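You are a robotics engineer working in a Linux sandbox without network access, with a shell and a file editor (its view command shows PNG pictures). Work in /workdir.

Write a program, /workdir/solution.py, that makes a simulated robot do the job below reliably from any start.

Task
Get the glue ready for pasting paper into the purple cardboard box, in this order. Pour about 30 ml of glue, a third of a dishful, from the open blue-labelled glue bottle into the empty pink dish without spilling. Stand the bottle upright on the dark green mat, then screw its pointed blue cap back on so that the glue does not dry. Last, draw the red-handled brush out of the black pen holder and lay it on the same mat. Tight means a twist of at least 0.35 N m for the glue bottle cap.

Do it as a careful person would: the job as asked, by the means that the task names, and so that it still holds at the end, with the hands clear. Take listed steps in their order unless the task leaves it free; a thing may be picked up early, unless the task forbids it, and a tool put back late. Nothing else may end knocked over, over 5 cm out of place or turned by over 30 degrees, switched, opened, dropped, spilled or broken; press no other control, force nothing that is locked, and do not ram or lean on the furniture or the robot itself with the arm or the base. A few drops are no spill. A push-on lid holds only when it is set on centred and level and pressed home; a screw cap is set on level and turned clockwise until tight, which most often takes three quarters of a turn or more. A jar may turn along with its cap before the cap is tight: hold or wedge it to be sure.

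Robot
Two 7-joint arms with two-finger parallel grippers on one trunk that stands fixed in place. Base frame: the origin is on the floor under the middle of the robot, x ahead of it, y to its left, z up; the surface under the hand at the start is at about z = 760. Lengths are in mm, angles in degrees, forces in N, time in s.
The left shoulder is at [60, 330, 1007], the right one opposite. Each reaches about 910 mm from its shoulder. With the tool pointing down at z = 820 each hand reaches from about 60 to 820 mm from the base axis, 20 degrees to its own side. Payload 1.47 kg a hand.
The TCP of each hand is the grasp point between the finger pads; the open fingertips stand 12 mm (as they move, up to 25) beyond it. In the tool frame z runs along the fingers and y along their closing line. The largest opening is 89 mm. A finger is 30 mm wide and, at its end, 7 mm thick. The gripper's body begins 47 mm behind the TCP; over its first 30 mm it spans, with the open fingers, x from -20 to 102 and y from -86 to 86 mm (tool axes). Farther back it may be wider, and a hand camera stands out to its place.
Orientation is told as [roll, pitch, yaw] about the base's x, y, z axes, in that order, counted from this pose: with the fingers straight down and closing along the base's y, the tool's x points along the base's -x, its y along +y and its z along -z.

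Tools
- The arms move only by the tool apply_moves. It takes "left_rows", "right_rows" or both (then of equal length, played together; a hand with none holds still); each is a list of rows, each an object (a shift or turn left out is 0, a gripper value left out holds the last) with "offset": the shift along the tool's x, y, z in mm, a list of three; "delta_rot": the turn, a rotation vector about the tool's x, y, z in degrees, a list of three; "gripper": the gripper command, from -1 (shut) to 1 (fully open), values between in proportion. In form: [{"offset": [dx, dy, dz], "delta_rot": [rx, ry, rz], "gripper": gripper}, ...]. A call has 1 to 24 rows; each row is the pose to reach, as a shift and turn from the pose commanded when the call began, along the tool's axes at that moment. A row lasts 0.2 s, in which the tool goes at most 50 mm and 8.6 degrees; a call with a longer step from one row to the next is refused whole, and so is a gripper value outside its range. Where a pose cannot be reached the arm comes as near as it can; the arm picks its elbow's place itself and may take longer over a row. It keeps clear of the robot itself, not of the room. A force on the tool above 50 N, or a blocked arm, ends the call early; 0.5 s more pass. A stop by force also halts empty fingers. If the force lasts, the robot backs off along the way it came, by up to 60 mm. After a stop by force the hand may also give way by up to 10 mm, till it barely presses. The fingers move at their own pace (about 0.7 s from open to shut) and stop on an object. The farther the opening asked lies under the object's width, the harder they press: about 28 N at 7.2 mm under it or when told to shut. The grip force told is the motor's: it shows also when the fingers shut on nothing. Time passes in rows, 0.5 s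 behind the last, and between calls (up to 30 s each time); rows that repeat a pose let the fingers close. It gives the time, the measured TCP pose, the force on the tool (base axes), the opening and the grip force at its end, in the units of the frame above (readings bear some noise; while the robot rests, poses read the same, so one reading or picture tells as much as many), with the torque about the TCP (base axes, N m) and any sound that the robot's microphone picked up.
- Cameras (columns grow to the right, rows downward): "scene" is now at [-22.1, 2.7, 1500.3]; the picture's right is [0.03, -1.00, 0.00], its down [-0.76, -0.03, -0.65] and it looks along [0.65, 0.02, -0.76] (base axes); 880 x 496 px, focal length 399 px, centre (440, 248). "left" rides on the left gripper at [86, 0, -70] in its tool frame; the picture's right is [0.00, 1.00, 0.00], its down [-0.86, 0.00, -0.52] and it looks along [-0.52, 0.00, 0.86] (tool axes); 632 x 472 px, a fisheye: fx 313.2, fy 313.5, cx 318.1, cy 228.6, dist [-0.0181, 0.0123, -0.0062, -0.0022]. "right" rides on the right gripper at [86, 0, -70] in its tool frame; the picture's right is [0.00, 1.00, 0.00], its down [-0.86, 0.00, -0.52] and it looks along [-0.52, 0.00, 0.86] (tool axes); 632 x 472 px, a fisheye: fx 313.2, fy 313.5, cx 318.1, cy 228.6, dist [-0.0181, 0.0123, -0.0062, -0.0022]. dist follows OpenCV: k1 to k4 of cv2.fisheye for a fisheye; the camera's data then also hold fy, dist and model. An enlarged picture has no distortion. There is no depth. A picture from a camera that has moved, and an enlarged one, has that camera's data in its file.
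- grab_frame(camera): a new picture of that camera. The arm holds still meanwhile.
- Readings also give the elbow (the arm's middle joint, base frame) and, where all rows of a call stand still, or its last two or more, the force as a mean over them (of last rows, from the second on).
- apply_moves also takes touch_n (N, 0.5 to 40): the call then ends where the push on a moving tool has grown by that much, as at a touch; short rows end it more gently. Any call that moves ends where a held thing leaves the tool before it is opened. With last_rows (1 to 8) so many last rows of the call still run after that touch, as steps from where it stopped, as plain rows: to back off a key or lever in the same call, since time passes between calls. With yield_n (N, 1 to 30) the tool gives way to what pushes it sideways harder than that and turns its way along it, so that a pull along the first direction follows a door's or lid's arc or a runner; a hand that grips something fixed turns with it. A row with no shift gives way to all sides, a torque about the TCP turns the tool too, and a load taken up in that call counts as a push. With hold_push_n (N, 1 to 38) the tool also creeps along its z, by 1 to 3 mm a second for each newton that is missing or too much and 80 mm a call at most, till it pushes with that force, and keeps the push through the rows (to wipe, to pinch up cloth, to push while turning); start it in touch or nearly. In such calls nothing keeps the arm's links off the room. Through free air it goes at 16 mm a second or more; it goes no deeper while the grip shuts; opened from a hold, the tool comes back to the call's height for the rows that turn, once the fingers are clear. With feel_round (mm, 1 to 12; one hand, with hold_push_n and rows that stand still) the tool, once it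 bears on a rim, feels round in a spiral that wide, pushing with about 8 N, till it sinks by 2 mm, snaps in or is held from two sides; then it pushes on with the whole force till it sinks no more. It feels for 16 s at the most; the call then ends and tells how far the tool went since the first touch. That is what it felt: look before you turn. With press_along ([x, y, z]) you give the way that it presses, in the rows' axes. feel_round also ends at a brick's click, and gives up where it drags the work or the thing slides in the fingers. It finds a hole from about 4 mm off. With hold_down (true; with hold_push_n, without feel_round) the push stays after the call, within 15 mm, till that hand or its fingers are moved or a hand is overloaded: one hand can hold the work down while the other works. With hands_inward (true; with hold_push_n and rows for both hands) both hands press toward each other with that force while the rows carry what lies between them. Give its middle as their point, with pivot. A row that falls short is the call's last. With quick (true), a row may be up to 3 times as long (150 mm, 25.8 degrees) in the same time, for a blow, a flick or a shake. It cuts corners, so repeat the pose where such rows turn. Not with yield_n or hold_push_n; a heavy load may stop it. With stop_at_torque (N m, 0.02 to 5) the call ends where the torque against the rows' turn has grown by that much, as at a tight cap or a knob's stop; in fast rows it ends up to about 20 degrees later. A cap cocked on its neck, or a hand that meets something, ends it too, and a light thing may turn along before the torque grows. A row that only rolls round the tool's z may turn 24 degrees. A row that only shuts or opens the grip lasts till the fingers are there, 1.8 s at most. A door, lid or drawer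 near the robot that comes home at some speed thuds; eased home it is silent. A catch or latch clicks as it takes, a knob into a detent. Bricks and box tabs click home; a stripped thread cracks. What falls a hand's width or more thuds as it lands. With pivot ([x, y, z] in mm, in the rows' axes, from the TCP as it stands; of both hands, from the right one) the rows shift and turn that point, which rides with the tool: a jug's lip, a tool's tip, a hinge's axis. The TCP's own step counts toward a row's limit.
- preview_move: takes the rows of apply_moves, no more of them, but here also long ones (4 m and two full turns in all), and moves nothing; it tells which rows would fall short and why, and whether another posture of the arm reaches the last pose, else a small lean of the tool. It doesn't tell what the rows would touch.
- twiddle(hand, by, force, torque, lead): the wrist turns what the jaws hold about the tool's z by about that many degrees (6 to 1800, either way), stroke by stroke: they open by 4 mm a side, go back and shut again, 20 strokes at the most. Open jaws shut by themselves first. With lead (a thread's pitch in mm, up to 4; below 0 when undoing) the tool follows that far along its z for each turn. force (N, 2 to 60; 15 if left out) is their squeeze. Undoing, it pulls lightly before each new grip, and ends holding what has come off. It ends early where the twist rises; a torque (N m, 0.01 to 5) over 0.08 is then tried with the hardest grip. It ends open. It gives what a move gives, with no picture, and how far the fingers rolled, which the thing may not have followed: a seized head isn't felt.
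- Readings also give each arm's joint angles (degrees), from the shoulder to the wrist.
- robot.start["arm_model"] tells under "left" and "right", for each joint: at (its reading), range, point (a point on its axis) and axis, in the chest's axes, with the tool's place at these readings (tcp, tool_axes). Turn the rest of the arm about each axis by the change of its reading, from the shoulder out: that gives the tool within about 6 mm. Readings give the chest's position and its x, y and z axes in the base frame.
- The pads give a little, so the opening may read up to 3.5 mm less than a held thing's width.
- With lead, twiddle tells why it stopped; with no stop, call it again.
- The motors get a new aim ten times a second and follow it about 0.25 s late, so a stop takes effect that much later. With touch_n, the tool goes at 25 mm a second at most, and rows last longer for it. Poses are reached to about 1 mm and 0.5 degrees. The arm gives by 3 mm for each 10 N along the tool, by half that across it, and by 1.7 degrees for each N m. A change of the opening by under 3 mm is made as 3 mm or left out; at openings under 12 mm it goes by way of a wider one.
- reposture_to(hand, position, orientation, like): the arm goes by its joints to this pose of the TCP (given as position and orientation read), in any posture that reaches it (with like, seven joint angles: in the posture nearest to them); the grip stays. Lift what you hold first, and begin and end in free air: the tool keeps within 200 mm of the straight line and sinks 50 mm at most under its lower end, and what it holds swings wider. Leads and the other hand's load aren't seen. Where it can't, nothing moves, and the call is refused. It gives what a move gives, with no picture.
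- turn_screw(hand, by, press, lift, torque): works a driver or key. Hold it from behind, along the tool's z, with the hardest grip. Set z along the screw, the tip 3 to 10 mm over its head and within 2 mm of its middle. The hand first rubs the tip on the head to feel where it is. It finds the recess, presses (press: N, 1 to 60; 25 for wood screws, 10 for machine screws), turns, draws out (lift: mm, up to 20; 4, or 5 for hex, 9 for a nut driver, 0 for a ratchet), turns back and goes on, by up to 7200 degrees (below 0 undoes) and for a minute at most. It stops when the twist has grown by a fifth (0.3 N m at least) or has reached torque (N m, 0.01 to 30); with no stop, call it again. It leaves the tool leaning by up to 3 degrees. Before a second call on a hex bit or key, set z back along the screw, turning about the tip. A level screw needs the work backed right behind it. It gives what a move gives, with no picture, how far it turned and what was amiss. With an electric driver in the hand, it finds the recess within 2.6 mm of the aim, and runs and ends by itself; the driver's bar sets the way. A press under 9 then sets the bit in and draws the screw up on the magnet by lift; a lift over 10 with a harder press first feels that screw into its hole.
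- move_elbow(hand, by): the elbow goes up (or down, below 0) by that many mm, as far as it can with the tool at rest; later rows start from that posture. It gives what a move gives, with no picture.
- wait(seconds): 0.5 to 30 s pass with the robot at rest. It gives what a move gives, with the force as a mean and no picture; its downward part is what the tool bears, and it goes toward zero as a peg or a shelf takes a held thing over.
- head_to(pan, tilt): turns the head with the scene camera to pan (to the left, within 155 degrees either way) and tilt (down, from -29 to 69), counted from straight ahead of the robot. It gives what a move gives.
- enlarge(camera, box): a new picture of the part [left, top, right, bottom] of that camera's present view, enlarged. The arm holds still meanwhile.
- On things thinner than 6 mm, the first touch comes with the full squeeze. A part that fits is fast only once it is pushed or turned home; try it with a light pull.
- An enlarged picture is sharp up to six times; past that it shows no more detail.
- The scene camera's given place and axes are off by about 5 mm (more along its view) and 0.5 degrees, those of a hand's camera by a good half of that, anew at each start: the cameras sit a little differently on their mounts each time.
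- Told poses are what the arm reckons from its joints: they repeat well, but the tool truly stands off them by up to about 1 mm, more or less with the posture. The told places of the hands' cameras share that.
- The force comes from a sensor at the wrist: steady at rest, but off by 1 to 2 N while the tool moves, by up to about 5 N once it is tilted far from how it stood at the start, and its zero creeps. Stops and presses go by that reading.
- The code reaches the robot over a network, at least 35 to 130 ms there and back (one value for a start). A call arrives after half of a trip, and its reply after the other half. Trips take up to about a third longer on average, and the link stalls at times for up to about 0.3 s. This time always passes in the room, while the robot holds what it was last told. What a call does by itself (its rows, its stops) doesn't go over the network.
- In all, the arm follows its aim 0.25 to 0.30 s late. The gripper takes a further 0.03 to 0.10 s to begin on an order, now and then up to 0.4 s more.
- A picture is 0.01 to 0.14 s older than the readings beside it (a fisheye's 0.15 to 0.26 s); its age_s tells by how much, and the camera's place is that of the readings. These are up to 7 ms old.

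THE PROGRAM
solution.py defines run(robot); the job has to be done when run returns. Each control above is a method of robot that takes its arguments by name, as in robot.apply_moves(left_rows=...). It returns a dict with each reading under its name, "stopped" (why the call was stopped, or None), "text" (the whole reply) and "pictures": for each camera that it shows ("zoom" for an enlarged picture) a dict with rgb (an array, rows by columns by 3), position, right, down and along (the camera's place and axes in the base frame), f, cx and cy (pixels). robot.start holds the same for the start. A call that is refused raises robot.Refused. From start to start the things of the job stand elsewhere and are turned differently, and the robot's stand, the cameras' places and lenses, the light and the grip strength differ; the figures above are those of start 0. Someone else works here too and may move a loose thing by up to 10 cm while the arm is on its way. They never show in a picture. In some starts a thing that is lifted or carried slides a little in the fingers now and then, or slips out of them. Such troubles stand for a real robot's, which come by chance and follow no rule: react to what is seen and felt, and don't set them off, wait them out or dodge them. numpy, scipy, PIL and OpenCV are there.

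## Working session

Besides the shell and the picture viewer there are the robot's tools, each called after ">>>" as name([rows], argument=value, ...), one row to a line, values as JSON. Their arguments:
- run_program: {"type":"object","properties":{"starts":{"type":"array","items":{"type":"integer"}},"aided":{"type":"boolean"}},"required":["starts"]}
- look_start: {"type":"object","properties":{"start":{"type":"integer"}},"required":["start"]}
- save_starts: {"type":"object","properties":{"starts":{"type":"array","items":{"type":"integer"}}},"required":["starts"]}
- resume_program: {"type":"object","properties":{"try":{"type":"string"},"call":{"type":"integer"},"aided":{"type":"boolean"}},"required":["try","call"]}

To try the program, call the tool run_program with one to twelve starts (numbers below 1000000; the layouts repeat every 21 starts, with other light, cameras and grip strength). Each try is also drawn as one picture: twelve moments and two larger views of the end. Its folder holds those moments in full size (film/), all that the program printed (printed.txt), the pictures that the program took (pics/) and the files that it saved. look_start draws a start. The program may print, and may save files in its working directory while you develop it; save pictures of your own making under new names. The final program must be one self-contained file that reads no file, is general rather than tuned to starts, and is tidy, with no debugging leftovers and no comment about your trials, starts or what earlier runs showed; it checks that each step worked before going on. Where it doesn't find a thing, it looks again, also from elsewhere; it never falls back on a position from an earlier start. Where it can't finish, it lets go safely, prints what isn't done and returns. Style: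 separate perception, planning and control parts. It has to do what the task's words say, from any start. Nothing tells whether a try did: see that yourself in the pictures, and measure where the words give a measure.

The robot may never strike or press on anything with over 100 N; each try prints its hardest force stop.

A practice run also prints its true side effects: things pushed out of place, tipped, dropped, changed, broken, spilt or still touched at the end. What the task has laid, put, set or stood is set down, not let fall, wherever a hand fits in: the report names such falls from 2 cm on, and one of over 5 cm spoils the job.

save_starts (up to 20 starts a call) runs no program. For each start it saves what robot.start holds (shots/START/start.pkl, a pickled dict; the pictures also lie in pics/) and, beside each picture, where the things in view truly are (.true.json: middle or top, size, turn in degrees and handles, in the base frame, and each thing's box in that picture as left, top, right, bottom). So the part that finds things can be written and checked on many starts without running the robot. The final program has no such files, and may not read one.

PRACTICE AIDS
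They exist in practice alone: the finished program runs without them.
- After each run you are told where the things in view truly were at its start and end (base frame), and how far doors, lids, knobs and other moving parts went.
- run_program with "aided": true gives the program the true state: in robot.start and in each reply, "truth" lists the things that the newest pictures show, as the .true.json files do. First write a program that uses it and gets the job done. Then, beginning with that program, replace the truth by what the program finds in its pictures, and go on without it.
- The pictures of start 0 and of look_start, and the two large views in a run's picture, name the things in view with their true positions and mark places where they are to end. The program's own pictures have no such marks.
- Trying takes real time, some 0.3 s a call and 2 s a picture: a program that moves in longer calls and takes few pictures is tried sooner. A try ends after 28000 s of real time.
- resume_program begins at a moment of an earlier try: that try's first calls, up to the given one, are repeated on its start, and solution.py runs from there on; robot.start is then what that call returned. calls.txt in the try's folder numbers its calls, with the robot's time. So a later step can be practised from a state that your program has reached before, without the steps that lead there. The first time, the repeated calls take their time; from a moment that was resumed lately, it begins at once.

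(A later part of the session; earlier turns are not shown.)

```bash
cd /workdir; cat parts/2_perception.py
```

```text
# ====================================================================== perception

# Colours as ranges of log(red / green) and log(blue / green), after white balance.
COLOURS = {
    'blue': ((-2.0, 0.02), (0.36, 3.0)),
    'pink': ((0.15, 0.60), (-0.10, 0.22)),
    'red': ((0.55, 3.0), (-0.60, 0.40)),
    'green': ((-4.0, -0.42), (-0.50, 0.0)),
    'purple': ((0.08, 0.45), (0.30, 1.0)),
    'teal': ((-1.2, -0.22), (0.02, 0.24)),
}

# Round things as stacked cones (height, radius, height, radius, part). Parts above 0 bear
# the thing's colour, part 0 may or may not, and part -1 does not.
Shape = namedtuple('Shape', 'name colour cones middle size')
BOTTLE = Shape('glue bottle', 'blue', (
    (0, 25, 11, 26, -1), (12, 26, 87, 26, 1), (88, 26, 99, 25.5, -1), (99, 25.5, 126, 11.5, -1),
    (128, 14, 131, 14, 2), (131, 10.5, 148, 10.5, 0)), 50, 52)
CAP = Shape('cap', 'blue', (
    (0, 14, 17, 14, 1), (17, 12, 20, 5, 1), (20, 4.5, 42, 2, 2)), 14, 28)
DISH = Shape('dish', 'pink', (
    (0, 30, 33, 39, -1), (34, 39.5, 35, 39.5, 1), (35.1, 27, 35.2, 27, 0)), 35, 80)
BYSTANDER = Shape('small bottle', 'teal', (
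    (6, 23, 34, 23, 1), (36, 23, 80, 23, -1), (80, 23, 110, 15, -1)), 20, 46)

CIRCLE = np.array([[np.cos(a), np.sin(a), 0] for a in np.linspace(0, 2 * np.pi, 24, endpoint=False)])
Sighting = namedtuple('Sighting', 'pose score')


def colour_gains(picture):
    """Channel gains that make a picture of the mostly grey room neutral."""
    rgb = picture['rgb'][::4, ::4].reshape(-1, 3).astype(float) + 1
    bright = rgb[rgb.sum(1) > np.median(rgb.sum(1))]
    return 1 / np.median(bright / bright.mean(1, keepdims=True), axis=0)


class View:
    """One picture with the camera that took it."""

    def __init__(self, picture, gains):
        self.origin = np.array(picture['position'], float)
        self.axes = np.array([picture['right'], picture['down'], picture['along']], float)
        self.focal = np.array([picture['f'], picture.get('fy', picture['f'])], float)
        self.centre = np.array([picture['cx'], picture['cy']], float)
        self.fisheye = picture['dist'] if picture.get('model') == 'fisheye' else None
        self.rgb = cv2.GaussianBlur(picture['rgb'].astype(np.float32), (0, 0), 0.7) * np.float32(gains)
        self.size = np.array(self.rgb.shape[1::-1])
        logs = np.log(self.rgb + 4)
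        self.redness = logs[..., 0] - logs[..., 1]
        self.blueness = logs[..., 2] - logs[..., 1]
        self._paints = {}

    def paint(self, colour):
        """How much each pixel has the colour, from 0 to 1."""
        if colour not in self._paints:
            inside = [np.minimum(value - low, high - value)
                      for value, (low, high) in zip((self.redness, self.blueness), COLOURS[colour])]
            lit = np.clip((self.rgb.max(2) - 18) / 10, 0, 1)
            self._paints[colour] = np.clip(0.5 + np.minimum(*inside) / 0.1, 0, 1) * lit
        return self._paints[colour]

    def _bent(self, angle):
        return angle * (1 + sum(k * angle ** (2 * i + 2) for i, k in enumerate(self.fisheye)))

    def project(self, points):
        local = (np.asarray(points, float) - self.origin) @ self.axes.T
        if self.fisheye is None:
            flat = local[..., :2] / np.maximum(local[..., 2:], 1.0)
        else:
            radius = np.linalg.norm(local[..., :2], axis=-1, keepdims=True) + 1e-9
            angle = np.minimum(np.arctan2(radius, local[..., 2:]), 1.4)
            flat = local[..., :2] / radius * self._bent(angle)
        return flat * self.focal + self.centre - 0.5

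    def rays(self, pixels):
        flat = (np.asarray(pixels, float) + 0.5 - self.centre) / self.focal
        if self.fisheye is not None:
            radius = np.linalg.norm(flat, axis=-1, keepdims=True) + 1e-9
            angle = radius
            for _ in range(6):
                angle = angle * radius / self._bent(angle)
            flat = flat / radius * np.tan(np.minimum(angle, 1.5))
        return unit(np.concatenate([flat, np.ones_like(flat[..., :1])], axis=-1) @ self.axes)

    def at_height(self, pixels, height):
        """Where the pixels' rays come down to a height."""
        rays = self.rays(pixels)
        reach = (height - self.origin[2]) / np.minimum(rays[..., 2:], -1e-3)
        return self.origin + reach * rays

    def scale(self, point):
        """Pixels per mm at a point."""
        return self.focal[0] / np.linalg.norm(np.asarray(point) - self.origin)

    def shows(self, point, margin=0):
        pixel = self.project(point)
        return bool(np.all(pixel >= margin) and np.all(pixel < self.size - margin))

    def box_round(self, point, radius):
        """A square round a point, inside the picture, for an enlargement."""
        half = min(radius * self.scale(point), self.size[1] / 2 - 1)
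        middle = np.clip(self.project(point), half, self.size - half - 1)
        return [*(middle - half).tolist(), *(middle + half).tolist()]

    def patches(self, colour, least=6):
        """The pixels of each connected patch of a colour, largest first."""
        mask = cv2.morphologyEx(np.uint8(self.paint(colour) > 0.5), cv2.MORPH_CLOSE, np.ones((3, 3)))
        _, labels, stats, _ = cv2.connectedComponentsWithStats(mask)
        areas = stats[1:, cv2.CC_STAT_AREA]
        return [np.argwhere(labels == i + 1)[:, ::-1] for i in np.argsort(-areas)[:25] if areas[i] >= least]


def likeness(view, shape, pose):
    """How well the shape, drawn at a pose, covers its colour and no more: 1 at best."""
    cones = np.array(shape.cones, float)
    ends = cones[:, :4].reshape(-1, 2, 2, 1, 1)
    outlines = view.project(place(pose, ends[:, :, 0] * Z + ends[:, :, 1] * CIRCLE)).reshape(len(cones), -1, 2)
    border = max(2.5, 5 * view.scale(pose[:3, 3]))
    low = np.clip(outlines.min((0, 1)) - border, 0, view.size).astype(int)
    high = np.clip(outlines.max((0, 1)) + border + 2, 0, view.size).astype(int)
    if np.any(high - low < 3):
        return -1.0
    fine = max(1, int(160 / max(high - low)))
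    paint = view.paint(shape.colour)[low[1]:high[1], low[0]:high[0]]
    paint = cv2.resize(paint, None, fx=fine, fy=fine)
    hulls = [cv2.convexHull(np.int32(((outline - low + 0.5) * fine - 0.5) * 16)) for outline in outlines]
    canvas = np.zeros(paint.shape, np.int8)
    cv2.polylines(canvas, hulls, True, -1, int(2 * border * fine), shift=4)
    eye = (view.origin - pose[:3, 3]) @ pose[:3, 2]
    for i in np.argsort(-np.abs(cones[:, [0, 2]].mean(1) - eye)):
        cv2.fillConvexPoly(canvas, hulls[i], int(cones[i, 4]), shift=4)

    def share(part):
        pixels = paint[canvas == part]
        return float(pixels.mean()) if pixels.size > 5 else 0.0

    return np.mean([share(part) for part in set(cones[:, 4]) if part > 0]) - 1.5 * share(-1)


def climb(score, count, step, finest):
    """The count parameters, starting from zero, at which score is highest; a pattern search."""
    best = np.zeros(count)
    top = score(best)
    moves = [s * e for e in np.eye(count) for s in (1, -1)]
    moves += [s * a + t * b for a, b in itertools.combinations(np.eye(count), 2) for s in (1, -1) for t in (1, -1)]
    for _ in range(60):
        values = [score(best + step * move) for move in moves]
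        if max(values) > top + 1e-4:
            best, top = best + step * moves[int(np.argmax(values))], max(values)
        elif step > finest:
            step /= 2
        else:
            break
    return best, top


def fit_standing(view, shape, foot, step=8.0):
    """The best fit of an upright thing near foot, at foot's height."""
    def posed(offset):
        return shift(foot + np.append(offset, 0))

    offset, score = climb(lambda offset: likeness(view, shape, posed(offset)), 2, step,
                          0.3 / view.scale(foot))
    return Sighting(posed(offset), score)


def within_reach(point):
    return 170 < point[0] < 960 and abs(point[1]) < 560


def candidates(view, shape, ground=TABLE):
    """Sightings of what might be the thing standing on the ground, the likeliest first."""
    sightings = []
    for patch in view.patches(shape.colour):
        seed = view.at_height(patch.mean(0), ground + shape.middle)
        area = len(patch) / view.scale(seed) ** 2 / shape.size ** 2
        if within_reach(seed) and 0.08 < area < 8:
            sightings.append(fit_standing(view, shape, np.append(seed[:2], ground), shape.size / 4))
    return sorted(sightings, key=lambda sighting: -sighting.score)


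def flat_points(view, colour, height):
    """The largest patch of a colour within reach, laid out at a height; it may be empty."""
    for patch in view.patches(colour, least=200):
        points = view.at_height(patch, height)
        if within_reach(points[np.argmin(points[:, 0])]):
            return points
    return np.zeros((0, 3))


def find_mat(view):
    """The pose of the mat's near right corner, with x pointing away from the robot, or None."""
    points = flat_points(view, 'green', MAT_TOP)
    if len(points) == 0:
        return None
    front = points[points[:, 0] < points[:, 0].min() + 220]
    _, sides, heading = cv2.minAreaRect(np.float32(front[:, :2]))
    if min(sides) < 150:
        return None
    mat = turn(Z, (heading + 45) % 90 - 45)
    low = np.percentile(place(mat.T, front), 0.3, axis=0)
    return mat @ shift([low[0], low[1], MAT_TOP])


def find_mat_edge(view, mat):
    """How far the mat's near edge lies beyond where it was thought to be, or None."""
    pixels = np.argwhere(view.paint('green') > 0.5)[:, ::-1]
    points = place(np.linalg.inv(mat), view.at_height(pixels, MAT_TOP))
    points = points[(np.abs(points[:, 0]) < 50) & (np.abs(points[:, 1] - 150) < 130)]
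    if len(points) < 300:
        return None
    edge = float(np.percentile(points[:, 0], 1))
    return edge if abs(edge) < 30 else None


def find_box_front(view):
    """The two ends of the foot of the purple box's near face, or None."""
    points = flat_points(view, 'purple', MAT_TOP)
    if len(points) == 0:
        return None
    foot = points[points[:, 0] < points[:, 0].min() + 30]
    return np.array([[foot[:, 0].min(), y] for y in (foot[:, 1].min(), foot[:, 1].max())])


Stroke = namedtuple('Stroke', 'origin normal ends')
Rod = namedtuple('Rod', 'end direction length')


def red_strokes(view):
    """Thin straight red patches, the longest first: each as its plane of sight and its end rays."""
    strokes = []
    for patch in view.patches('red', least=40):
        rays = view.rays(patch)
        _, spread, (_, along, normal) = np.linalg.svd(rays, full_matrices=False)
        if spread[1] > 4.5 * spread[2]:
            ends = rays[np.argsort(rays @ along)[[0, -1]]]
            strokes.append(Stroke(view.origin, normal, unit(ends - np.outer(ends @ normal, normal))))
    return sorted(strokes, key=lambda stroke: stroke.ends[0] @ stroke.ends[1])


def rod_from_strokes(strokes):
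    """The red handle in space from its strokes in several views, from its higher end on."""
    normals = np.array([stroke.normal for stroke in strokes])
    direction = np.linalg.svd(normals)[2][-1]
    direction *= -np.sign(direction[2])
    levels = [stroke.normal @ stroke.origin for stroke in strokes]
    point = np.linalg.lstsq(np.vstack([normals, direction]), levels + [0], rcond=None)[0]
    spans = [sorted(np.linalg.lstsq(np.column_stack([direction, -ray]), stroke.origin - point, rcond=None)[0][0]
                    for ray in stroke.ends) for stroke in strokes]
    first, last = np.median(spans, axis=0)
    return Rod(point + first * direction, direction, last - first)


def glue_share(view, dish):
    """The share of the dish's mouth that glue covers, seen from above."""
    reach = np.arange(-50, 50.1, 0.25)
    grid = dish + np.dstack([*np.meshgrid(reach, reach), np.full((len(reach),) * 2, DISH_HEIGHT)])
    pixels = np.float32(view.project(grid))
    redness = cv2.GaussianBlur(cv2.remap(view.redness, pixels, None, cv2.INTER_LINEAR), (0, 0), 2)
    outlines, _ = cv2.findContours(np.uint8(redness > 0.18), cv2.RETR_EXTERNAL, cv2.CHAIN_APPROX_SIMPLE)
    if not outlines:
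        return None
    mouth = np.zeros(redness.shape, np.uint8)
    cv2.fillConvexPoly(mouth, cv2.convexHull(max(outlines, key=cv2.contourArea)), 1)
    if not 0.75 < mouth.sum() / 16 / (np.pi * DISH_RADIUS ** 2) < 1.15:
        return None
    inner = cv2.erode(mouth, np.ones((13, 13))) > 0
    return float(np.sum(redness[inner] < 0.15) / mouth.sum())
```

```bash
cd /workdir; cat parts/3_planning.py
```

```text
# ======================================================================== planning

GRIP_HEIGHT = 72.0      # where the bottle is taken for pouring
STEADY_HEIGHT = 55.0    # where it is held while the cap goes on
CARRY_HEIGHT = 58.0     # of the bottle's foot above the table
LOOK_TILT = 55.0        # too little for glue to run, and the hand's camera sees the dish
MOST_TILT = 104.0
POUR_ROLL = 50.0        # the hand's place round the bottle, from straight above it
CAP_LEAN = 15.0         # a leaning hand reaches farther
STROKE = 60.0           # of the cap between two grips
BRUSH_GRIP = 40.0       # from the end of the handle
BRUSH_SLANT = 60.0      # of the fingers to the brush
BOTTLE_SPOT = np.array([50.0, 160.0, 0.0])    # on the mat, from its near right corner
BRUSH_SPOT = np.array([48.0, 44.0, 0.0])      # of the handle's end

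Block = namedtuple('Block', 'x y half_x half_y radius top')


def post(foot, radius, height):
    return Block(foot[0], foot[1], 0, 0, radius, foot[2] + height)


def slab(x_from, x_to, y_from, y_to, top):
    return Block((x_from + x_to) / 2, (y_from + y_to) / 2, (x_to - x_from) / 2, (y_to - y_from) / 2, 0, top)


class Scene:
    """What has been seen on the table, and the room that it takes."""

    def __init__(self):
        self.mat = None
        self.box_front = None
        self.bystanders = []
        self.feet = {}

    def blocks(self, leave_out=()):
        x, y = self.mat[:2, 3]
        blocks = [slab(150, 3000, -3000, 3000, TABLE - 4),
                  Block(-70, 0, 0, 0, 100, 1700),                 # the robot's mast
                  Block(60, 330, 0, 0, 65, 1060), Block(60, -330, 0, 0, 65, 1060),   # and shoulders
                  slab(x + 340, 3000, -3000, 3000, 3000),         # the wall behind the mat
                  slab(x - 35, 3000, -3000, y - 35, TABLE + 45),  # craft things beside the mat,
                  slab(x - 40, 3000, -3000, y - 120, TABLE + 75),  # the taller the farther off
                  slab(x + 150, 3000, -3000, y - 10, TABLE + 112)]
        if self.box_front is not None:
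            (front, right), (_, left) = self.box_front
            blocks.append(slab(front - 10, front + 190, right - 15, left + 15, TABLE + 285))
        blocks += [post(foot, 32, 118) for foot in self.bystanders]
        sizes = {BOTTLE.name: (BOTTLE_RADIUS + 4, BOTTLE_HEIGHT + 32), CAP.name: (CAP_RADIUS, CAP_HEIGHT),
                 DISH.name: (DISH_RADIUS, DISH_HEIGHT)}
        return blocks + [post(foot, *sizes[name]) for name, foot in self.feet.items() if name not in leave_out]


def gripper_balls(opening):
    """Balls (x, y, z, radius in the tool's frame) that cover the gripper and its camera."""
    half = opening / 2
    sides = ((half + 4, 9, 12), (half + 7, -10, 15), (half + 17, -36, 17), (half / 2 + 36, -62, 20), (14, -105, 36))
    middle = [(0, 0, -70, 26), (0, 0, -145, 42), (0, 0, -185, 44), (0, 0, -235, 50),
              (-42, 0, -90, 24), (88, 0, -76, 24), (55, 0, -105, 14)]
    return np.array([(0, sign * y, z, radius) for sign in (1, -1) for y, z, radius in sides] + middle, float)


def load_balls(hold, heights, radii):
    """Balls along the axis of a thing whose pose in the tool's frame is hold."""
    return np.column_stack([place(hold, np.outer(heights, Z)), radii])


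def bottle_balls(hold):
    return load_balls(hold, (24, 50, 80, 108, 138), (29, 28, 28, 22, 13))


def clearance(centres, radii, blocks, others):
    """The least gap between each set of balls and the blocks or the other balls."""
    gap = np.full(len(centres), np.inf)
    for block in blocks:
        across = np.abs(centres[..., :2] - block[:2]) - block[2:4]
        side = np.linalg.norm(np.maximum(across, 0), axis=-1) + np.minimum(across.max(-1), 0) - block.radius
        above = centres[..., 2] - block.top
        outside = np.hypot(np.maximum(side, 0), np.maximum(above, 0)) + np.minimum(np.maximum(side, above), 0)
        gap = np.minimum(gap, (outside - radii).min(1))
    for *centre, radius in others:
        gap = np.minimum(gap, (np.linalg.norm(centres - centre, axis=-1) - radii).min(1) - radius)
    return gap


class Arm:
    """The kinematics of one arm, worked for many postures at once."""

    def __init__(self, model, chest):
        self.rest = np.array(model['at'], float)
        self.low, self.high = np.array(model['range'], float).T
        self.points = place(chest, model['point'])
        self.axes = unit(model['axis']) @ chest[:3, :3].T
        tool = shift(model['tcp'])
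        tool[:3, :3] = np.array(model['tool_axes']).T
        self.tool = chest @ tool

    def forward(self, postures):
        """The tool's pose, and a point on and the direction of each joint's axis."""
        frame = np.tile(np.eye(4), (len(postures), 1, 1))
        points, axes = np.zeros((2, len(postures), 7, 3))
        for i, (point, axis) in enumerate(zip(self.points, self.axes)):
            points[:, i] = frame[:, :3, :3] @ point + frame[:, :3, 3]
            axes[:, i] = frame[:, :3, :3] @ axis
            spin = Rotation.from_rotvec(np.outer(postures[:, i] - self.rest[i], axis), degrees=True)
            frame[:, :3, :3] = frame[:, :3, :3] @ spin.as_matrix()
            frame[:, :3, 3] = points[:, i] - frame[:, :3, :3] @ point
        return frame @ self.tool, points, axes

    def solve(self, postures, goals, rounds):
        """The nearest postures that reach the goals, what they miss by, and how nimble they are."""
        for done in range(rounds + 1):
            tool, points, axes = self.forward(postures)
            miss = np.hstack([(goals[..., :3, 3] - tool[:, :3, 3]) / 300, np.radians(turn_between(tool, goals))])
            jacobian = np.dstack([np.cross(axes, tool[:, None, :3, 3] - points) / 300, axes])
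            square = np.swapaxes(jacobian, 1, 2) @ jacobian
            if done < rounds:
                change = np.degrees(jacobian @ np.linalg.solve(square + 1e-4 * np.eye(6), miss[..., None]))[..., 0]
                change /= np.maximum(1, np.abs(change).max(1, keepdims=True) / 25)
                postures = np.clip(postures + change, self.low, self.high)
        return postures, 300 * np.linalg.norm(miss, axis=1), np.sqrt(np.abs(np.linalg.eigvalsh(square)[:, 0]))

    def balls(self, postures, tool_balls):
        """Centres and radii of balls that cover the arm from the elbow on, with those in the tool."""
        tool, points, axes = self.forward(postures)
        wrist, elbow = points[:, 5], points[:, 3]
        back = axes[:, 4] * np.sum((elbow - wrist) * axes[:, 4], axis=1, keepdims=True)
        links = [elbow, wrist + 40 * axes[:, 5], wrist - 40 * axes[:, 5]]
        links += [wrist + part * back for part in (0.22, 0.44, 0.66, 0.88)]
        hand = tool_balls[:, :3] @ np.swapaxes(tool[:, :3, :3], 1, 2) + tool[:, None, :3, 3]
        return np.hstack([np.stack(links, axis=1), hand]), np.append([72, 48, 48, 66, 62, 58, 58], tool_balls[:, 3])

    def body(self, posture, opening):
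        """The balls of one posture, as an obstacle for the other arm."""
        centres, radii = self.balls(np.array([posture], float), gripper_balls(opening))
        return np.column_stack([centres[0], radii])


Obstacles = namedtuple('Obstacles', 'blocks balls')
Plan = namedtuple('Plan', 'merit first last choices')


class Ways:
    """A bundle of alternative ways for one arm, which grows stage by stage and keeps its best.

    A way's room is the least of its margins to obstacles, joint limits and singular postures,
    each as a share of what is ample; its travel is the joints' turning in degrees.
    """

    KEPT = 120

    def __init__(self, arm, postures, poses):
        self.arm = arm
        self.first = self.postures = np.array(postures, float)
        self.poses = np.array(poses, float)
        self.room = np.ones(len(self.first))
        self.travel = np.zeros(len(self.first))
        self.choices = [()] * len(self.first)

    @classmethod
    def leaping(cls, arm, posture, options, goal, tool_balls, obstacles):
        """Ways that begin by moving the joints from a posture to any that reaches goal(option)."""
        spread = np.random.default_rng(0).uniform(-1, 1, (36, 7))
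        seeds = (40, -15, -20, 115, 0, 30, 0) + spread * (70, 65, 70, 30, 90, 80, 130)
        goals = np.repeat([goal(option) for option in options], len(seeds), axis=0)
        postures, miss, _ = arm.solve(np.tile(seeds, (len(options), 1)), goals, 24)
        ways = cls(arm, postures, goals)
        ways.choices = [(option,) for option in options for _ in seeds]
        ways._take(np.flatnonzero(miss < 1))
        for part in np.linspace(0.125, 1, 8):
            ways._check(posture + part * (ways.postures - posture), tool_balls, obstacles, limits=part == 1)
        ways.travel += 0.5 * np.abs(ways.postures - posture).sum(1)
        ways._take(np.flatnonzero(ways.room > 0))
        return ways

    def _take(self, index):
        for name in ('first', 'postures', 'poses', 'room', 'travel'):
            setattr(self, name, getattr(self, name)[index])
        self.choices = [self.choices[i] for i in index]

    def _check(self, postures, tool_balls, obstacles, limits=True):
        if len(postures) == 0:
            return
        gap = clearance(*self.arm.balls(postures, tool_balls), *obstacles)
        self.room = np.minimum(self.room, np.where(gap > 0, gap / 25 + 0.2, -1))
        if limits:
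            margin = np.minimum(postures - self.arm.low, self.arm.high - postures).min(1)
            self.room = np.minimum(self.room, (margin - 5) / 20)

    def merits(self):
        return self.room - self.travel / 2500

    def branch(self, options):
        """Go on from the best ways of each choice so far with each of the options."""
        counts, ranks = {}, np.zeros(len(self.choices))
        for i in np.argsort(-self.merits()):
            ranks[i] = counts[self.choices[i]] = counts.get(self.choices[i], 0) + 1
        self._take(np.repeat(np.argsort(0.15 * ranks - self.merits())[:self.KEPT], len(options)))
        self.choices = [choice + (option,) for choice, option in zip(self.choices, itertools.cycle(options))]
        return self

    def go(self, corners, tool_balls, obstacles):
        """Follow the poses corners(*choices) as the robot would, and drop the ways that fail."""
        known = {choice: corners(*choice) for choice in set(self.choices)}
        for leg in range(len(next(iter(known.values()), ()))):
            if not self.choices:
                break
            goals = np.array([known[choice][leg] for choice in self.choices])
            count = steps_between(self.poses, goals, 70, 20)
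            for i in range(1, count + 1):
                postures, miss, nimble = self.arm.solve(self.postures, blend(self.poses, goals, i / count), 3)
                self.travel += np.abs(postures - self.postures).sum(1)
                self.room = np.minimum(self.room, np.where(miss < 3, (nimble - 0.08) / 0.2, -1))
                self._check(postures, tool_balls, obstacles)
                self.postures = postures
            self.poses = goals
            self._take(np.flatnonzero(self.room > 0))
        return self

    def best(self):
        if not self.choices:
            return None
        i = int(np.argmax(self.merits()))
        return Plan(self.merits()[i], self.first[i], self.postures[i], self.choices[i])


def aim(point, heading, lean, roll=0.0):
    """The tool at a point, leaning from straight down toward a heading; roll 180 puts the camera on top."""
    return shift(point) @ turn(Z, heading) @ turn(Y, -lean) @ TOOL_DOWN @ turn(Z, roll)


def raised(pose, height):
    return shift(height * Z) @ pose


def drawn_back(pose, distance):
    """The pose moved level, against the way that the fingers point."""
    return shift(-distance * unit(pose[:3, 2] * [1, 1, 0])) @ pose


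def bottle_grip(foot, heading):
    return aim(foot + GRIP_HEIGHT * Z, heading, 65, 180) @ shift(-3 * Z)


def bottle_approach(foot, heading):
    """Poses from which to look at the bottle, far and near, and the pose that takes it."""
    grip = bottle_grip(foot, heading)
    return [raised(drawn_back(grip, 120), 170), drawn_back(grip, 95), grip]


NOMINAL_HOLD = np.linalg.inv(bottle_grip(np.zeros(3), 0))


def pouring(dish, style, tilt, hold, lip_height=None):
    """The tool's pose with the bottle's lip over the dish; style is the pour's heading and side."""
    heading, side = style
    if lip_height is None:
        drop = BOTTLE_HEIGHT * np.cos(np.radians(tilt)) + 15 * np.sin(np.radians(tilt))
        lip_height = max(DISH_HEIGHT + 37, drop + 42)
    bottle = (shift(dish + lip_height * Z) @ turn(Z, heading) @ shift(-3 * X) @ turn(Y, tilt)
              @ shift([-NECK_RADIUS, 0, -BOTTLE_HEIGHT]) @ turn(Z, side * POUR_ROLL))
    return bottle @ np.linalg.inv(hold)


def upright_over(dish, style, hold):
    return pouring(dish, style, 0, hold, BOTTLE_HEIGHT + CARRY_HEIGHT)


def looking_over(dish, style, hold):
    return pouring(dish, style, LOOK_TILT, hold, 165)


def tipping(dish, style, tilt, hold):
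    """The way from the look at the dish to a tilt."""
    return [pouring(dish, style, between, hold) for between in np.linspace(LOOK_TILT + 5, tilt, 5)]


def bottle_landing(spot, heading, hold):
    """Poses that bring the bottle before the spot, over it and onto it."""
    down = shift(spot) @ turn(Z, heading) @ np.linalg.inv(hold)
    over = raised(down, CARRY_HEIGHT - 5)
    return [drawn_back(over, 70), over, down]


def backing_off(grip):
    return [drawn_back(grip, 90), raised(drawn_back(grip, 120), 170)]


POUR_STYLES = list(itertools.product(range(-180, 180, 20), (1, -1)))
LANDING_HEADINGS = range(-60, 61, 15)


def add_pour(ways, scene, hold, others):
    """Extend ways that hold the bottle by pouring into the dish and coming upright again."""
    dish, held = scene.feet[DISH.name], np.vstack([gripper_balls(52), bottle_balls(hold)])

    def corners(*choices):
        style = choices[-1]
        ends = [upright_over(dish, style, hold), looking_over(dish, style, hold)]
        return ends + [pouring(dish, style, tilt, hold) for tilt in (65, 83, MOST_TILT)] + ends[::-1]

    return ways.branch(POUR_STYLES).go(corners, held, Obstacles(scene.blocks([BOTTLE.name]), others))


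def add_landing(ways, scene, hold, others):
    """Extend ways that hold the bottle by standing it on the mat and backing off."""
    spot, blocks = place(scene.mat, BOTTLE_SPOT), scene.blocks([BOTTLE.name])
    ways.branch(LANDING_HEADINGS).go(lambda *choices: bottle_landing(spot, choices[-1], hold)[:2],
                                     np.vstack([gripper_balls(52), bottle_balls(hold)]), Obstacles(blocks, others))
    return ways.go(lambda *choices: [down := bottle_landing(spot, choices[-1], hold)[2], *backing_off(down)],
                   gripper_balls(89), Obstacles(blocks, others))


def ways_to_bottle(arm, posture, scene, others):
    """Ways to look at the bottle, take it from the side and lift it."""
    foot, empty = scene.feet[BOTTLE.name], gripper_balls(89)
    around, without = Obstacles(scene.blocks(), others), Obstacles(scene.blocks([BOTTLE.name]), others)
    ways = Ways.leaping(arm, posture, range(-180, 180, 15), lambda heading: bottle_approach(foot, heading)[0],
                        empty, around)
    ways.go(lambda heading: bottle_approach(foot, heading)[1:], empty, without)
    return ways.go(lambda heading: [raised(bottle_grip(foot, heading), CARRY_HEIGHT)], gripper_balls(52), without)


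def cap_grip(foot, heading):
    """The pose that takes the cap by its ribbed skirt."""
    return aim(foot + 12.6 * Z, heading, CAP_LEAN, 180) @ shift(-18 * Z)


def cap_looks(foot, heading):
    """Two poses from which to see the cap from different sides."""
    return [raised(cap_grip(foot, heading + offset), 55) for offset in (35, -35)]


def over_mouth(bottle, heading, height):
    """The pose that has the cap's foot at a height above the bottle's mouth."""
    return cap_grip(bottle + (BOTTLE_HEIGHT + height) * Z, heading)


def add_screwing(ways, scene, others):
    """Extend ways that hold the cap by carrying it to the bottle and turning it there."""
    bottle, balls = scene.feet[BOTTLE.name], gripper_balls(38)
    facing = round(azimuth(bottle - ways.arm.points[0]))
    ways.branch([facing - np.sign(facing) * offset for offset in (10, 20)])
    ways.go(lambda *choices: [over_mouth(bottle, choices[-1], 50)], balls, Obstacles(scene.blocks([CAP.name]), others))
    turns = ((STROKE / 2, 10), (STROKE / 2, -12), (-STROKE / 2, -12), (0, -12), (0, 60))
    return ways.go(lambda *choices: [over_mouth(bottle, choices[-1] + angle, height) for angle, height in turns],
                   balls, Obstacles(scene.blocks([CAP.name, BOTTLE.name]), others))


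def ways_to_cap(arm, posture, scene, others):
    """Ways to look at the cap, take it from above and lift it."""
    foot, balls = scene.feet[CAP.name], gripper_balls(60)
    around = Obstacles(scene.blocks([CAP.name]), others)
    ways = Ways.leaping(arm, posture, range(-180, 180, 15), lambda heading: raised(cap_grip(foot, heading), 200),
                        balls, around)
    return ways.go(lambda heading: cap_looks(foot, heading) + [raised(cap_grip(foot, heading), height)
                                                               for height in (55, 12, 200)], balls, around)


def steadying(foot, heading):
    """Poses that lead to a hold on the standing bottle which leaves its neck free."""
    grip = aim(foot + STEADY_HEIGHT * Z, heading, 55) @ shift(-10 * Z)
    near = drawn_back(grip @ shift(-40 * Z), 45)
    return [raised(drawn_back(near, 70), 90), near, grip]


def ways_to_steady(arm, posture, scene, others, others_later):
    foot, blocks = scene.feet[BOTTLE.name], scene.blocks([CAP.name, BOTTLE.name])
    ways = Ways.leaping(arm, posture, range(-70, 71, 10), lambda heading: steadying(foot, heading)[0],
                        gripper_balls(89), Obstacles(scene.blocks([CAP.name]), others))
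    ways.go(lambda heading: steadying(foot, heading)[1:], gripper_balls(76), Obstacles(blocks, others))
    return ways.go(lambda heading: steadying(foot, heading)[2:], gripper_balls(52), Obstacles(blocks, others_later))


def brush_pose(rod):
    """A pose at the end of the brush's handle, with z toward the bristles."""
    return frame_along(rod.end, rod.direction)


def brush_grip(rod, style):
    """The pose that takes the handle; style is the side from which it comes and the tool's roll."""
    side, roll = style
    return (brush_pose(rod) @ shift(BRUSH_GRIP * Z) @ turn(Z, side) @ turn(Y, BRUSH_SLANT) @ turn(Z, roll)
            @ shift(-11 * Z))


def brush_approach(rod, style):
    grip = brush_grip(rod, style)
    return [raised(grip @ shift(-120 * Z), 60), grip @ shift(-70 * Z), grip]


def drawing_out(rod, grip):
    """Poses that ease the brush off the holder's rim and draw it out, or lift it where it lies."""
    lean = angle_between(-rod.direction, Z)
    if lean > 60:
        return [raised(grip, 10), raised(grip, 150)]
    foot = rod.end + BRUSH_LENGTH * rod.direction
    easing = turn_about(foot, np.cross(Z, rod.direction) + 1e-6 * X, lean / 3)
    out = -easing[:3, :3] @ rod.direction
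    return [shift(length * out) @ easing @ grip for length in (12, 155)]


def brush_landing(spot, heading, hold):
    """Poses that bring the brush down with its end on the spot, its bristles a little lower."""
    along = hold[:3, 2]
    across = unit(np.cross(along, Z))
    level = np.eye(4)
    level[:3, :3] = along, across, np.cross(along, across)
    down = turn(Z, heading) @ turn(Y, 4) @ level
    down = shift(spot - place(down, hold[:3, 3])) @ down
    down = raised(down, spot[2] - place(down, [(-15, 0, 25), (15, 0, 25)])[:, 2].min())
    return [shift([-50, -40, 190]) @ down, raised(down, 70), raised(down, 18), down]


def add_laying(ways, scene, hold, others):
    """Extend ways that hold the brush by bringing it down to the mat."""
    spot, around = place(scene.mat, BRUSH_SPOT), Obstacles(scene.blocks(), others)
    held = np.vstack([gripper_balls(28), load_balls(hold, np.linspace(80, BRUSH_LENGTH - 8, 6), [10] * 6)])
    ways.branch(range(5, 36, 10)).go(lambda *choices: brush_landing(spot, choices[-1], hold)[:2], held, around)
    return ways.go(lambda *choices: brush_landing(spot, choices[-1], hold)[2:3], gripper_balls(28), around)


def ways_to_brush(arm, posture, scene, rod, roll, others):
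    """Ways to take the brush by its handle, draw it out and lay it down."""
    around, balls = Obstacles(scene.blocks(), others), gripper_balls(40)
    styles = [(side, roll) for side in range(0, 360, 10) if brush_grip(rod, (side, roll))[2, 2] < -0.2]
    ways = Ways.leaping(arm, posture, styles, lambda style: brush_approach(rod, style)[0], balls, around)
    ways.go(lambda style: brush_approach(rod, style)[1:] + drawing_out(rod, brush_grip(rod, style)), balls, around)
    return add_laying(ways, scene, np.linalg.inv(brush_grip(rod, styles[0])) @ brush_pose(rod), others)
```

```bash
cd /workdir; cat dev/t5.py dev/data.py dev/base.py
```

```text
import sys,time;sys.path.insert(0,'dev')
from data import *
exec(''.join(open(f).read() for f in sorted(glob.glob('parts/[123]*.py'))))
np.set_printoptions(precision=0,suppress=True,linewidth=200)
PARK=np.array([52,-63,-38,120,-36,113,-163.])
def setup(s):
    T=truth(s);st=start(s);sc=load(f'ov/{s}/scene');v=View(sc,colour_gains(sc));S=Scene()
    S.mat=find_mat(v);S.box_front=find_box_front(v);S.bystanders=[c.pose[:3,3] for c in candidates(v,BYSTANDER) if c.score>.1 and (c.pose[1,3]<S.mat[1,3] or c.pose[0,3]<S.mat[0,3]-25)]
    S.feet={BOTTLE.name:T['bottle'],DISH.name:T['dish'],CAP.name:T['cap']}
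    chest=shift(st['chest position']);chest[:3,:3]=np.array(st['chest axes']).T
    return S,{h:Arm(st['arm_model'][h],chest) for h in('left','right')},T
if __name__=='__main__':
  for s in map(int,sys.argv[1:]):
    S,A,T=setup(s);print(s,S.mat[:2,3]-T['shift'][:2],round(azimuth(S.mat[:,0]),1),(S.box_front-T['shift'][:2]).ravel(),len(S.bystanders),min(round(apart(b,T['alcohol'])) for b in S.bystanders),'bottle',T['bottle'][:2],'dish',T['dish'][:2])
    for h,o in(('left','right'),('right','left')):
        t=time.time();oth=A[o].body(PARK,89)
        w=ways_to_bottle(A[h],PARK,S,oth);n1=len(w.choices);add_pour(w,S,NOMINAL_HOLD,oth);n2=len(w.choices);add_landing(w,S,NOMINAL_HOLD,oth);p=w.best()
        print('   ',h,n1,n2,len(w.choices),p and '%.2f %.2f %s %s'%(p.merit,w.room[np.argmax(w.merits())],p.first,p.choices),'%.1fs'%(time.time()-t))
import json,cv2,numpy as np,pickle,glob
def load(path):
    p=json.load(open(path.replace('.png','')+'.json'));p['rgb']=cv2.imread(path.replace('.png','')+'.png')[:,:,::-1].copy();return p
def truth(s):
    T={t['name']:t for c in ('scene','left','right') for t in json.load(open(f'shots/{s}/pics/000_{c}.true.json'))['things']}
    m=np.array(T['craft mat']['centre'])-[779,186,764]
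    o={k:np.array(T[n]['centre'][:2]+[760.]) for k,n in (('bottle','glue bottle'),('dish','mixing dish'),('cap','glue bottle cap'))}
    o['shift']=m;o['alcohol']=np.array([510,-290,760.])+m;return o
def start(s): return pickle.load(open(f'shots/{s}/start.pkl','rb'))
import numpy as np, cv2, pickle, time
from scipy.spatial.transform import Rotation as Rot
np.set_printoptions(precision=1,suppress=True,linewidth=200)
R0=np.diag([-1.,1,-1]); Z=np.array([0,0,1.])
def ori(o): return Rot.from_euler('xyz',o,degrees=True).as_matrix()@R0
def rpy(R): return [float(v) for v in Rot.from_matrix(R@R0).as_euler('xyz',degrees=True)]
def rot(axis,deg):
    a=np.asarray(axis,float);return Rot.from_rotvec(a/np.linalg.norm(a)*np.radians(deg)).as_matrix()
def side(psi,phi):
    z=np.array([np.cos(np.radians(phi)),0,-np.sin(np.radians(phi))]);x=np.array([np.sin(np.radians(phi)),0,np.cos(np.radians(phi))])
    return rot([0,0,1],psi)@np.c_[x,np.cross(z,x),z]
def proj(p,X):
    d=np.asarray(X,float)-p['position'];x,y,z=d@p['right'],d@p['down'],d@p['along']
    if p.get('model')=='fisheye':
        r=np.hypot(x,y);t=np.arctan2(r,z);k=p['dist'];td=t*(1+k[0]*t**2+k[1]*t**4+k[2]*t**6+k[3]*t**8)
        return np.array([p['cx']+p['f']*td*x/r,p['cy']+p['fy']*td*y/r])
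    return np.array([p['cx']+p['f']*x/z,p['cy']+p['f']*y/z])
class B:
    def __init__(s,robot):
        s.r=robot;s.last=robot.start;s.log=[];s.cmd={h:s.pose(h) for h in('left','right')};s.cam={}
        s.cam.update(robot.start.get('pictures',{}));s.truth={};s.tr(robot.start)
    def tr(s,r):
        for t in r.get('truth') or []: s.truth[t['name']]=t
    def pose(s,h): return np.array(s.last[h+'_position']),ori(s.last[h+'_orientation'])
    def call(s,n,**k):
        r=getattr(s.r,n)(**k)
        if 'left_position' in r: s.last=r
        s.tr(r)
        s.log.append((n,k,{a:b for a,b in r.items() if a!='pictures'}));pickle.dump(s.log,open('log.pkl','wb'))
        return r
    def show(s,h,tag=''):
        r=s.last;print(len(s.log),tag,'t',r['clock'],h,r[h+'_position'],r[h+'_orientation'],'F',r[h+'_ft_force'],'T',r[h+'_wrist_torque'],'open',r[h+'_opening'],r[h+'_finger_force'],'q',r[h+'_joint angles'],'stop',r['stopped'],[ (k,v) for k,v in r.items() if 'sound' in k or 'hear' in k])
    def path(s,h,poses,mm=40,deg=7,grip=None,**k):
        p,R=s.cmd[h];way=[]
        for p1,R1 in poses:
            p1=np.array(p1,float);w=Rot.from_matrix(R1@R.T).as_rotvec()
            n=max(1,int(np.ceil(max(np.linalg.norm(p1-p)/mm,np.degrees(np.linalg.norm(w))/deg))))
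            way+=[(p+(p1-p)*i/n,Rot.from_rotvec(w*i/n).as_matrix()@R) for i in range(1,n+1)];p,R=p1,R1
        for i in range(0,len(way),24):
            p,R=s.cmd[h];rows=[{'offset':(R.T@(a-p)).tolist(),'delta_rot':Rot.from_matrix(R.T@b).as_rotvec(degrees=True).tolist()} for a,b in way[i:i+24]]
            if grip is not None: rows[0]['gripper']=grip
            r=s.call('apply_moves',**{h+'_rows':rows},**k)
            s.cmd[h]=way[i:i+24][-1]
            if r['stopped'] or np.linalg.norm(s.pose(h)[0]-s.cmd[h][0])>6:
                print('STOP',r['stopped'],r['text'].split('head pan')[1].split('\n')[1:]);s.cmd[h]=s.pose(h);return r
        return r
    def grip(s,h,g): return s.call('apply_moves',**{h+'_rows':[{'gripper':g}]})
    def repost(s,h,p,R,like=None):
        r=s.call('reposture_to',hand=h,position=[float(v) for v in p],orientation=rpy(R),**({'like':[float(v) for v in like]} if like is not None else {}));s.cmd[h]=(np.array(p,float),R);return r
    def grab(s,c):
        s.cam[c]=s.call('grab_frame',camera=c)['pictures'][c];return s.cam[c]
    def zoom(s,c,X,w):
        u,v=proj(s.cam[c],X);H,W=s.cam[c]['rgb'].shape[:2];u=np.clip(u,w,W-w);v=np.clip(v,w,H-w);return s.call('enlarge',camera=c,box=[float(u-w),float(v-w),float(u+w),float(v+w)])['pictures']['zoom']
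```

View /workdir/ov/0/scene.png

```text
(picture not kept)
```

```bash
cd /workdir; cat dev/e4.py | head -60; echo ------; cat dev/e5.py | head -60; cat dev/t9.py dev/t10.py; cat dev/mont.py; ls runs runs/011*; cat dev/vol.py
```

```text
def down(az,tilt): return rot(Z,az)@rot([0,1,0],-tilt)@R0
def run(robot):
    b=B(robot)
    bot=np.array([682,62,765.]);cap=np.array([380,-130,760.])
    b.grip('right',1);p,R=b.cmd['right'];fw=R[:,2]*[1,1,0];fw/=np.linalg.norm(fw)
    b.path('right',[(p-90*fw,R),(p-110*fw+150*Z,R)])
    b.repost('right',[300,-480,1120],R0,[52,-63,-38,120,-36,113,-163]);b.show('right')
    RC=down(-55,12)
    b.repost('left',cap+160*Z,RC,[20,20,0,110,0,80,-170]);b.show('left');b.grab('left');b.zoom('left',cap+10*Z,55)
    b.path('left',[(cap+70*Z,RC)],grip=0.1);b.grab('left');b.zoom('left',cap+15*Z,70)
    # feel the table with the fingers at cap width
    b.path('left',[(cap+[-50,0,70],RC),(cap+[-50,0,40],RC)],grip=-0.37);b.show('left')
    b.path('left',[(cap+[-50,0,15],RC)],mm=2,touch_n=2);b.show('left','table')
    zt=b.pose('left')[0][2]
    b.path('left',[(cap+[-50,0,70],RC),(cap+70*Z,RC)],grip=0.1)
    g=np.array([cap[0],cap[1],zt+2])-RC[:,2]*[1,1,0]*18
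    b.path('left',[(g+30*Z,RC),(g,RC)],mm=15);b.grip('left',-1);b.show('left');b.grab('left');b.zoom('left',cap+15*Z,80)
    off=RC.T@(cap-g)
    b.path('left',[(g+200*Z,RC)]);b.show('left');b.grab('left');b.zoom('left',cap+215*Z,80)
    RS=down(-25,12);top=bot+148*Z
    b.path('left',[([420,250,1020],RS)]);b.show('left')
    RH=down(35,55);h=bot+65*Z-5*RH[:,2];fw=rot(Z,35)[:,0]
    b.repost('right',h-90*fw+120*Z,RH,[40,10,0,140,0,30,-170]);b.show('right')
    b.path('right',[(h-90*fw,RH)]);b.show('right');b.grab('right')
    b.path('right',[(h,RH)],mm=15);b.grip('right',-1);b.show('right');b.grab('right')
    b.path('left',[(top+40*Z-RS@off,RS)]);b.show('left');b.grab('left');b.zoom('left',top,80)
    b.path('left',[(top+8*Z-RS@off,RS)],mm=10);b.show('left');b.grab('left');b.zoom('left',top,80);b.grab('scene');b.zoom('scene',top,60)
    print('off',off,zt)
------
def down(az,tilt): return rot(Z,az)@rot([0,1,0],-tilt)@R0
def run(robot):
    b=B(robot)
    off=np.array([2.5,0,29.8]);RS=down(-25,12)
    top=np.array([682.5,62.5,913.])
    b.path('left',[(top+5*Z-RS@off,RS)],mm=5)
    R1=down(25,12)
    def arc(c,a0,a1,dz=0,step=6):
        n=int(np.ceil(abs(a1-a0)/step));return [(c+Z*dz*i/n-down(a0+(a1-a0)*i/n,12)@off,down(a0+(a1-a0)*i/n,12)) for i in range(1,n+1)]
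    b.path('left',arc(top+5*Z,-25,25));b.show('left')
    r=b.path('left',[(top-22*Z-R1@off,R1)],mm=1.2,touch_n=3);b.show('left');b.show('right')
    def c(): p,R=b.pose('left');return p+R@off
    print('cap foot',c());b.grab('left');b.zoom('left',top,80)
    for k in range(14):
        cc=c();cc[:2]=top[:2]
        r=b.path('left',arc(cc,25,-35,-0.5),stop_at_torque=0.42);b.show('left','turn');print('   foot',c(),b.last['right_ft_force'],b.last['right_wrist_torque'],[(t['centre'],t['yaw'],t['tilt']) for n,t in b.truth.items() if 'glue bottle' in n])
        if r['stopped']: break
        cc=c();cc[:2]=top[:2]
        b.grip('left',-0.17);b.path('left',arc(cc,-35,25));b.grip('left',-1);b.show('left','regrip');b.grab('left')
    b.zoom('left',top,80)
    b.grip('left',0);b.path('left',[(b.cmd['left'][0]+50*Z,b.cmd['left'][1])]);b.grab('left');b.zoom('left',top,80)
    print(b.truth['glue bottle cap'],b.truth['glue bottle'])
import sys;sys.path.insert(0,'dev')
from t5 import *
rng=np.random.default_rng(int(sys.argv[1]))
for s in map(int,sys.argv[2:]):
  S,A,T=setup(s)
  for rep in range(3):
    S.feet={BOTTLE.name:T['bottle'],DISH.name:T['dish'],CAP.name:T['cap']}
    if rep:
        k=(BOTTLE.name,DISH.name)[rep-1]
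        while 1:
            a=rng.uniform(0,6.28);p=S.feet[k]+rng.uniform(60,100)*np.array([np.cos(a),np.sin(a),0])
            if 240<p[0]<S.mat[0,3]-35 and all(apart(p,f)>90 for n,f in list(S.feet.items())+[('a',T['alcohol'])] if n!=k): break
        S.feet[k]=p
    line=f'{s} {S.feet[BOTTLE.name][:2]} {S.feet[DISH.name][:2]}'
    for h,o in(('left','right'),('right','left')):
        oth=A[o].body(PARK,89)
        w=ways_to_bottle(A[h],PARK,S,oth);n1=len(w.choices);add_pour(w,S,NOMINAL_HOLD,oth);add_landing(w,S,NOMINAL_HOLD,oth);p=w.best()
        line+=f' | {h[0]} {n1} '+('%.2f %s'%(w.room[np.argmax(w.merits())],p.choices) if p else 'NONE')
    print(line,flush=True)
import sys;sys.path.insert(0,'dev')
from t6 import *
def sh(w):
    p=w.best();return 'NONE' if p is None else '%d %.2f %s %s %s'%(len(w.choices),w.room[np.argmax(w.merits())],p.first,p.last,p.choices)
for s in map(int,sys.argv[1:]):
    S,A,T=setup(s);S.mat[:2,3]=T['shift'][:2]+[622,-30];S.feet[BOTTLE.name]=b=place(S.mat,BOTTLE_SPOT);oth=A['right'].body(PARK,89)
    w=ways_to_cap(A['left'],PARK,S,oth);print(s,T['shift']);add_screwing(w,S,oth);print('  screw',sh(w));p=w.best()
    if p:
        h=p.choices[-1];L=A['left'];q=np.array([p.last])
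        def body(a,z): return L.body(L.solve(q,over_mouth(b,h+a,z)[None],10)[0][0],38)
        w=ways_to_steady(A['right'],PARK,S,body(0,50),np.vstack([body(a,-13) for a in(-30,0,30)]));print('  steady',sh(w))
        print('     ',{c[0]:round(max(r for r,d in zip(w.room,w.choices) if d==c),2) for c in sorted(set(w.choices))})
    del S.feet[CAP.name];d=np.array([0,.5,-.866]);rod=Rod(np.array([816,-207,851])+T['shift']-99*d,d,90)
    for roll in(0,180):
      w=ways_to_brush(A['right'],PARK,S,rod,roll,A['left'].body(PARK,89));print('  brush',sh(w))
      print('     ',{c:round(max(r for r,d in zip(w.room,w.choices) if d[0]==c),2) for c in sorted({d[0] for d in w.choices})})
import cv2,numpy as np,glob,sys,os
# mont.py cols scale crop(x0,y0,x1,y1|-) files...
cols=int(sys.argv[1]);sc=float(sys.argv[2]);cr=sys.argv[3];im=[]
for x in sys.argv[4:]:
    a=cv2.imread(x)
    if cr!='-':
        x0,y0,x1,y1=map(int,cr.split(','));a=a[y0:y1,x0:x1]
    a=cv2.resize(a,None,fx=sc,fy=sc,interpolation=cv2.INTER_AREA if sc<1 else cv2.INTER_CUBIC)
    cv2.putText(a,(x.split('/')[1][:14]+' ' if len({y.split('/')[1] for y in sys.argv[4:]})>1 and x.startswith('runs') else '')+os.path.basename(x)[:-4],(3,14),0,.45,(0,255,255),1);im.append(a)
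H=max(a.shape[0] for a in im);W=max(a.shape[1] for a in im)
im=[cv2.copyMakeBorder(a,0,H-a.shape[0],0,W-a.shape[1],0) for a in im]
while len(im)%cols: im.append(im[0]*0)
cv2.imwrite('view/a.png',np.vstack([np.hstack(im[i:i+cols]) for i in range(0,len(im),cols)]))
runs:
003_start0
004_start0
005_start0
006_start0
007_start0
008_start0
009_start0
010_start0
011_start0
012_start0
012_start1
012_start10
012_start11
012_start2
012_start3
012_start4
012_start5
012_start6
012_start7
012_start8
012_start9
013_start12
013_start13
013_start14
013_start15
013_start16
013_start17
013_start18
013_start19
013_start20

runs/011_start0:
calls.txt
film
film.png
log.pkl
pics
printed.txt
solution.py
import numpy as np
PZ=[1,92,99,108,115,121,127,148];PR=[25.2,25.2,24.8,22,18.3,14.7,10.4,10.4]
z=np.arange(1.25,148,.5);r=np.interp(z,PZ,PR)
def V(t,head=0):
    t=np.radians(t) # height of point: z cos t - x sin t ; lip x=+r
    H=148*np.cos(t)-PR[-1]*np.sin(t)+head
    x0=np.clip((z*np.cos(t)-H)/np.sin(t)/r,-1,1)
    return float(np.sum(r*r*(np.arccos(x0)-x0*np.sqrt(1-x0*x0)))*.5/1000)
if __name__=='__main__':
    print('full',np.sum(np.pi*r*r)*.5/1000)
    for t in range(66,98,2): print(t,round(V(t),1),round(V(t,1),1),round(V(t,2),1),round(V(t,4),1))
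```

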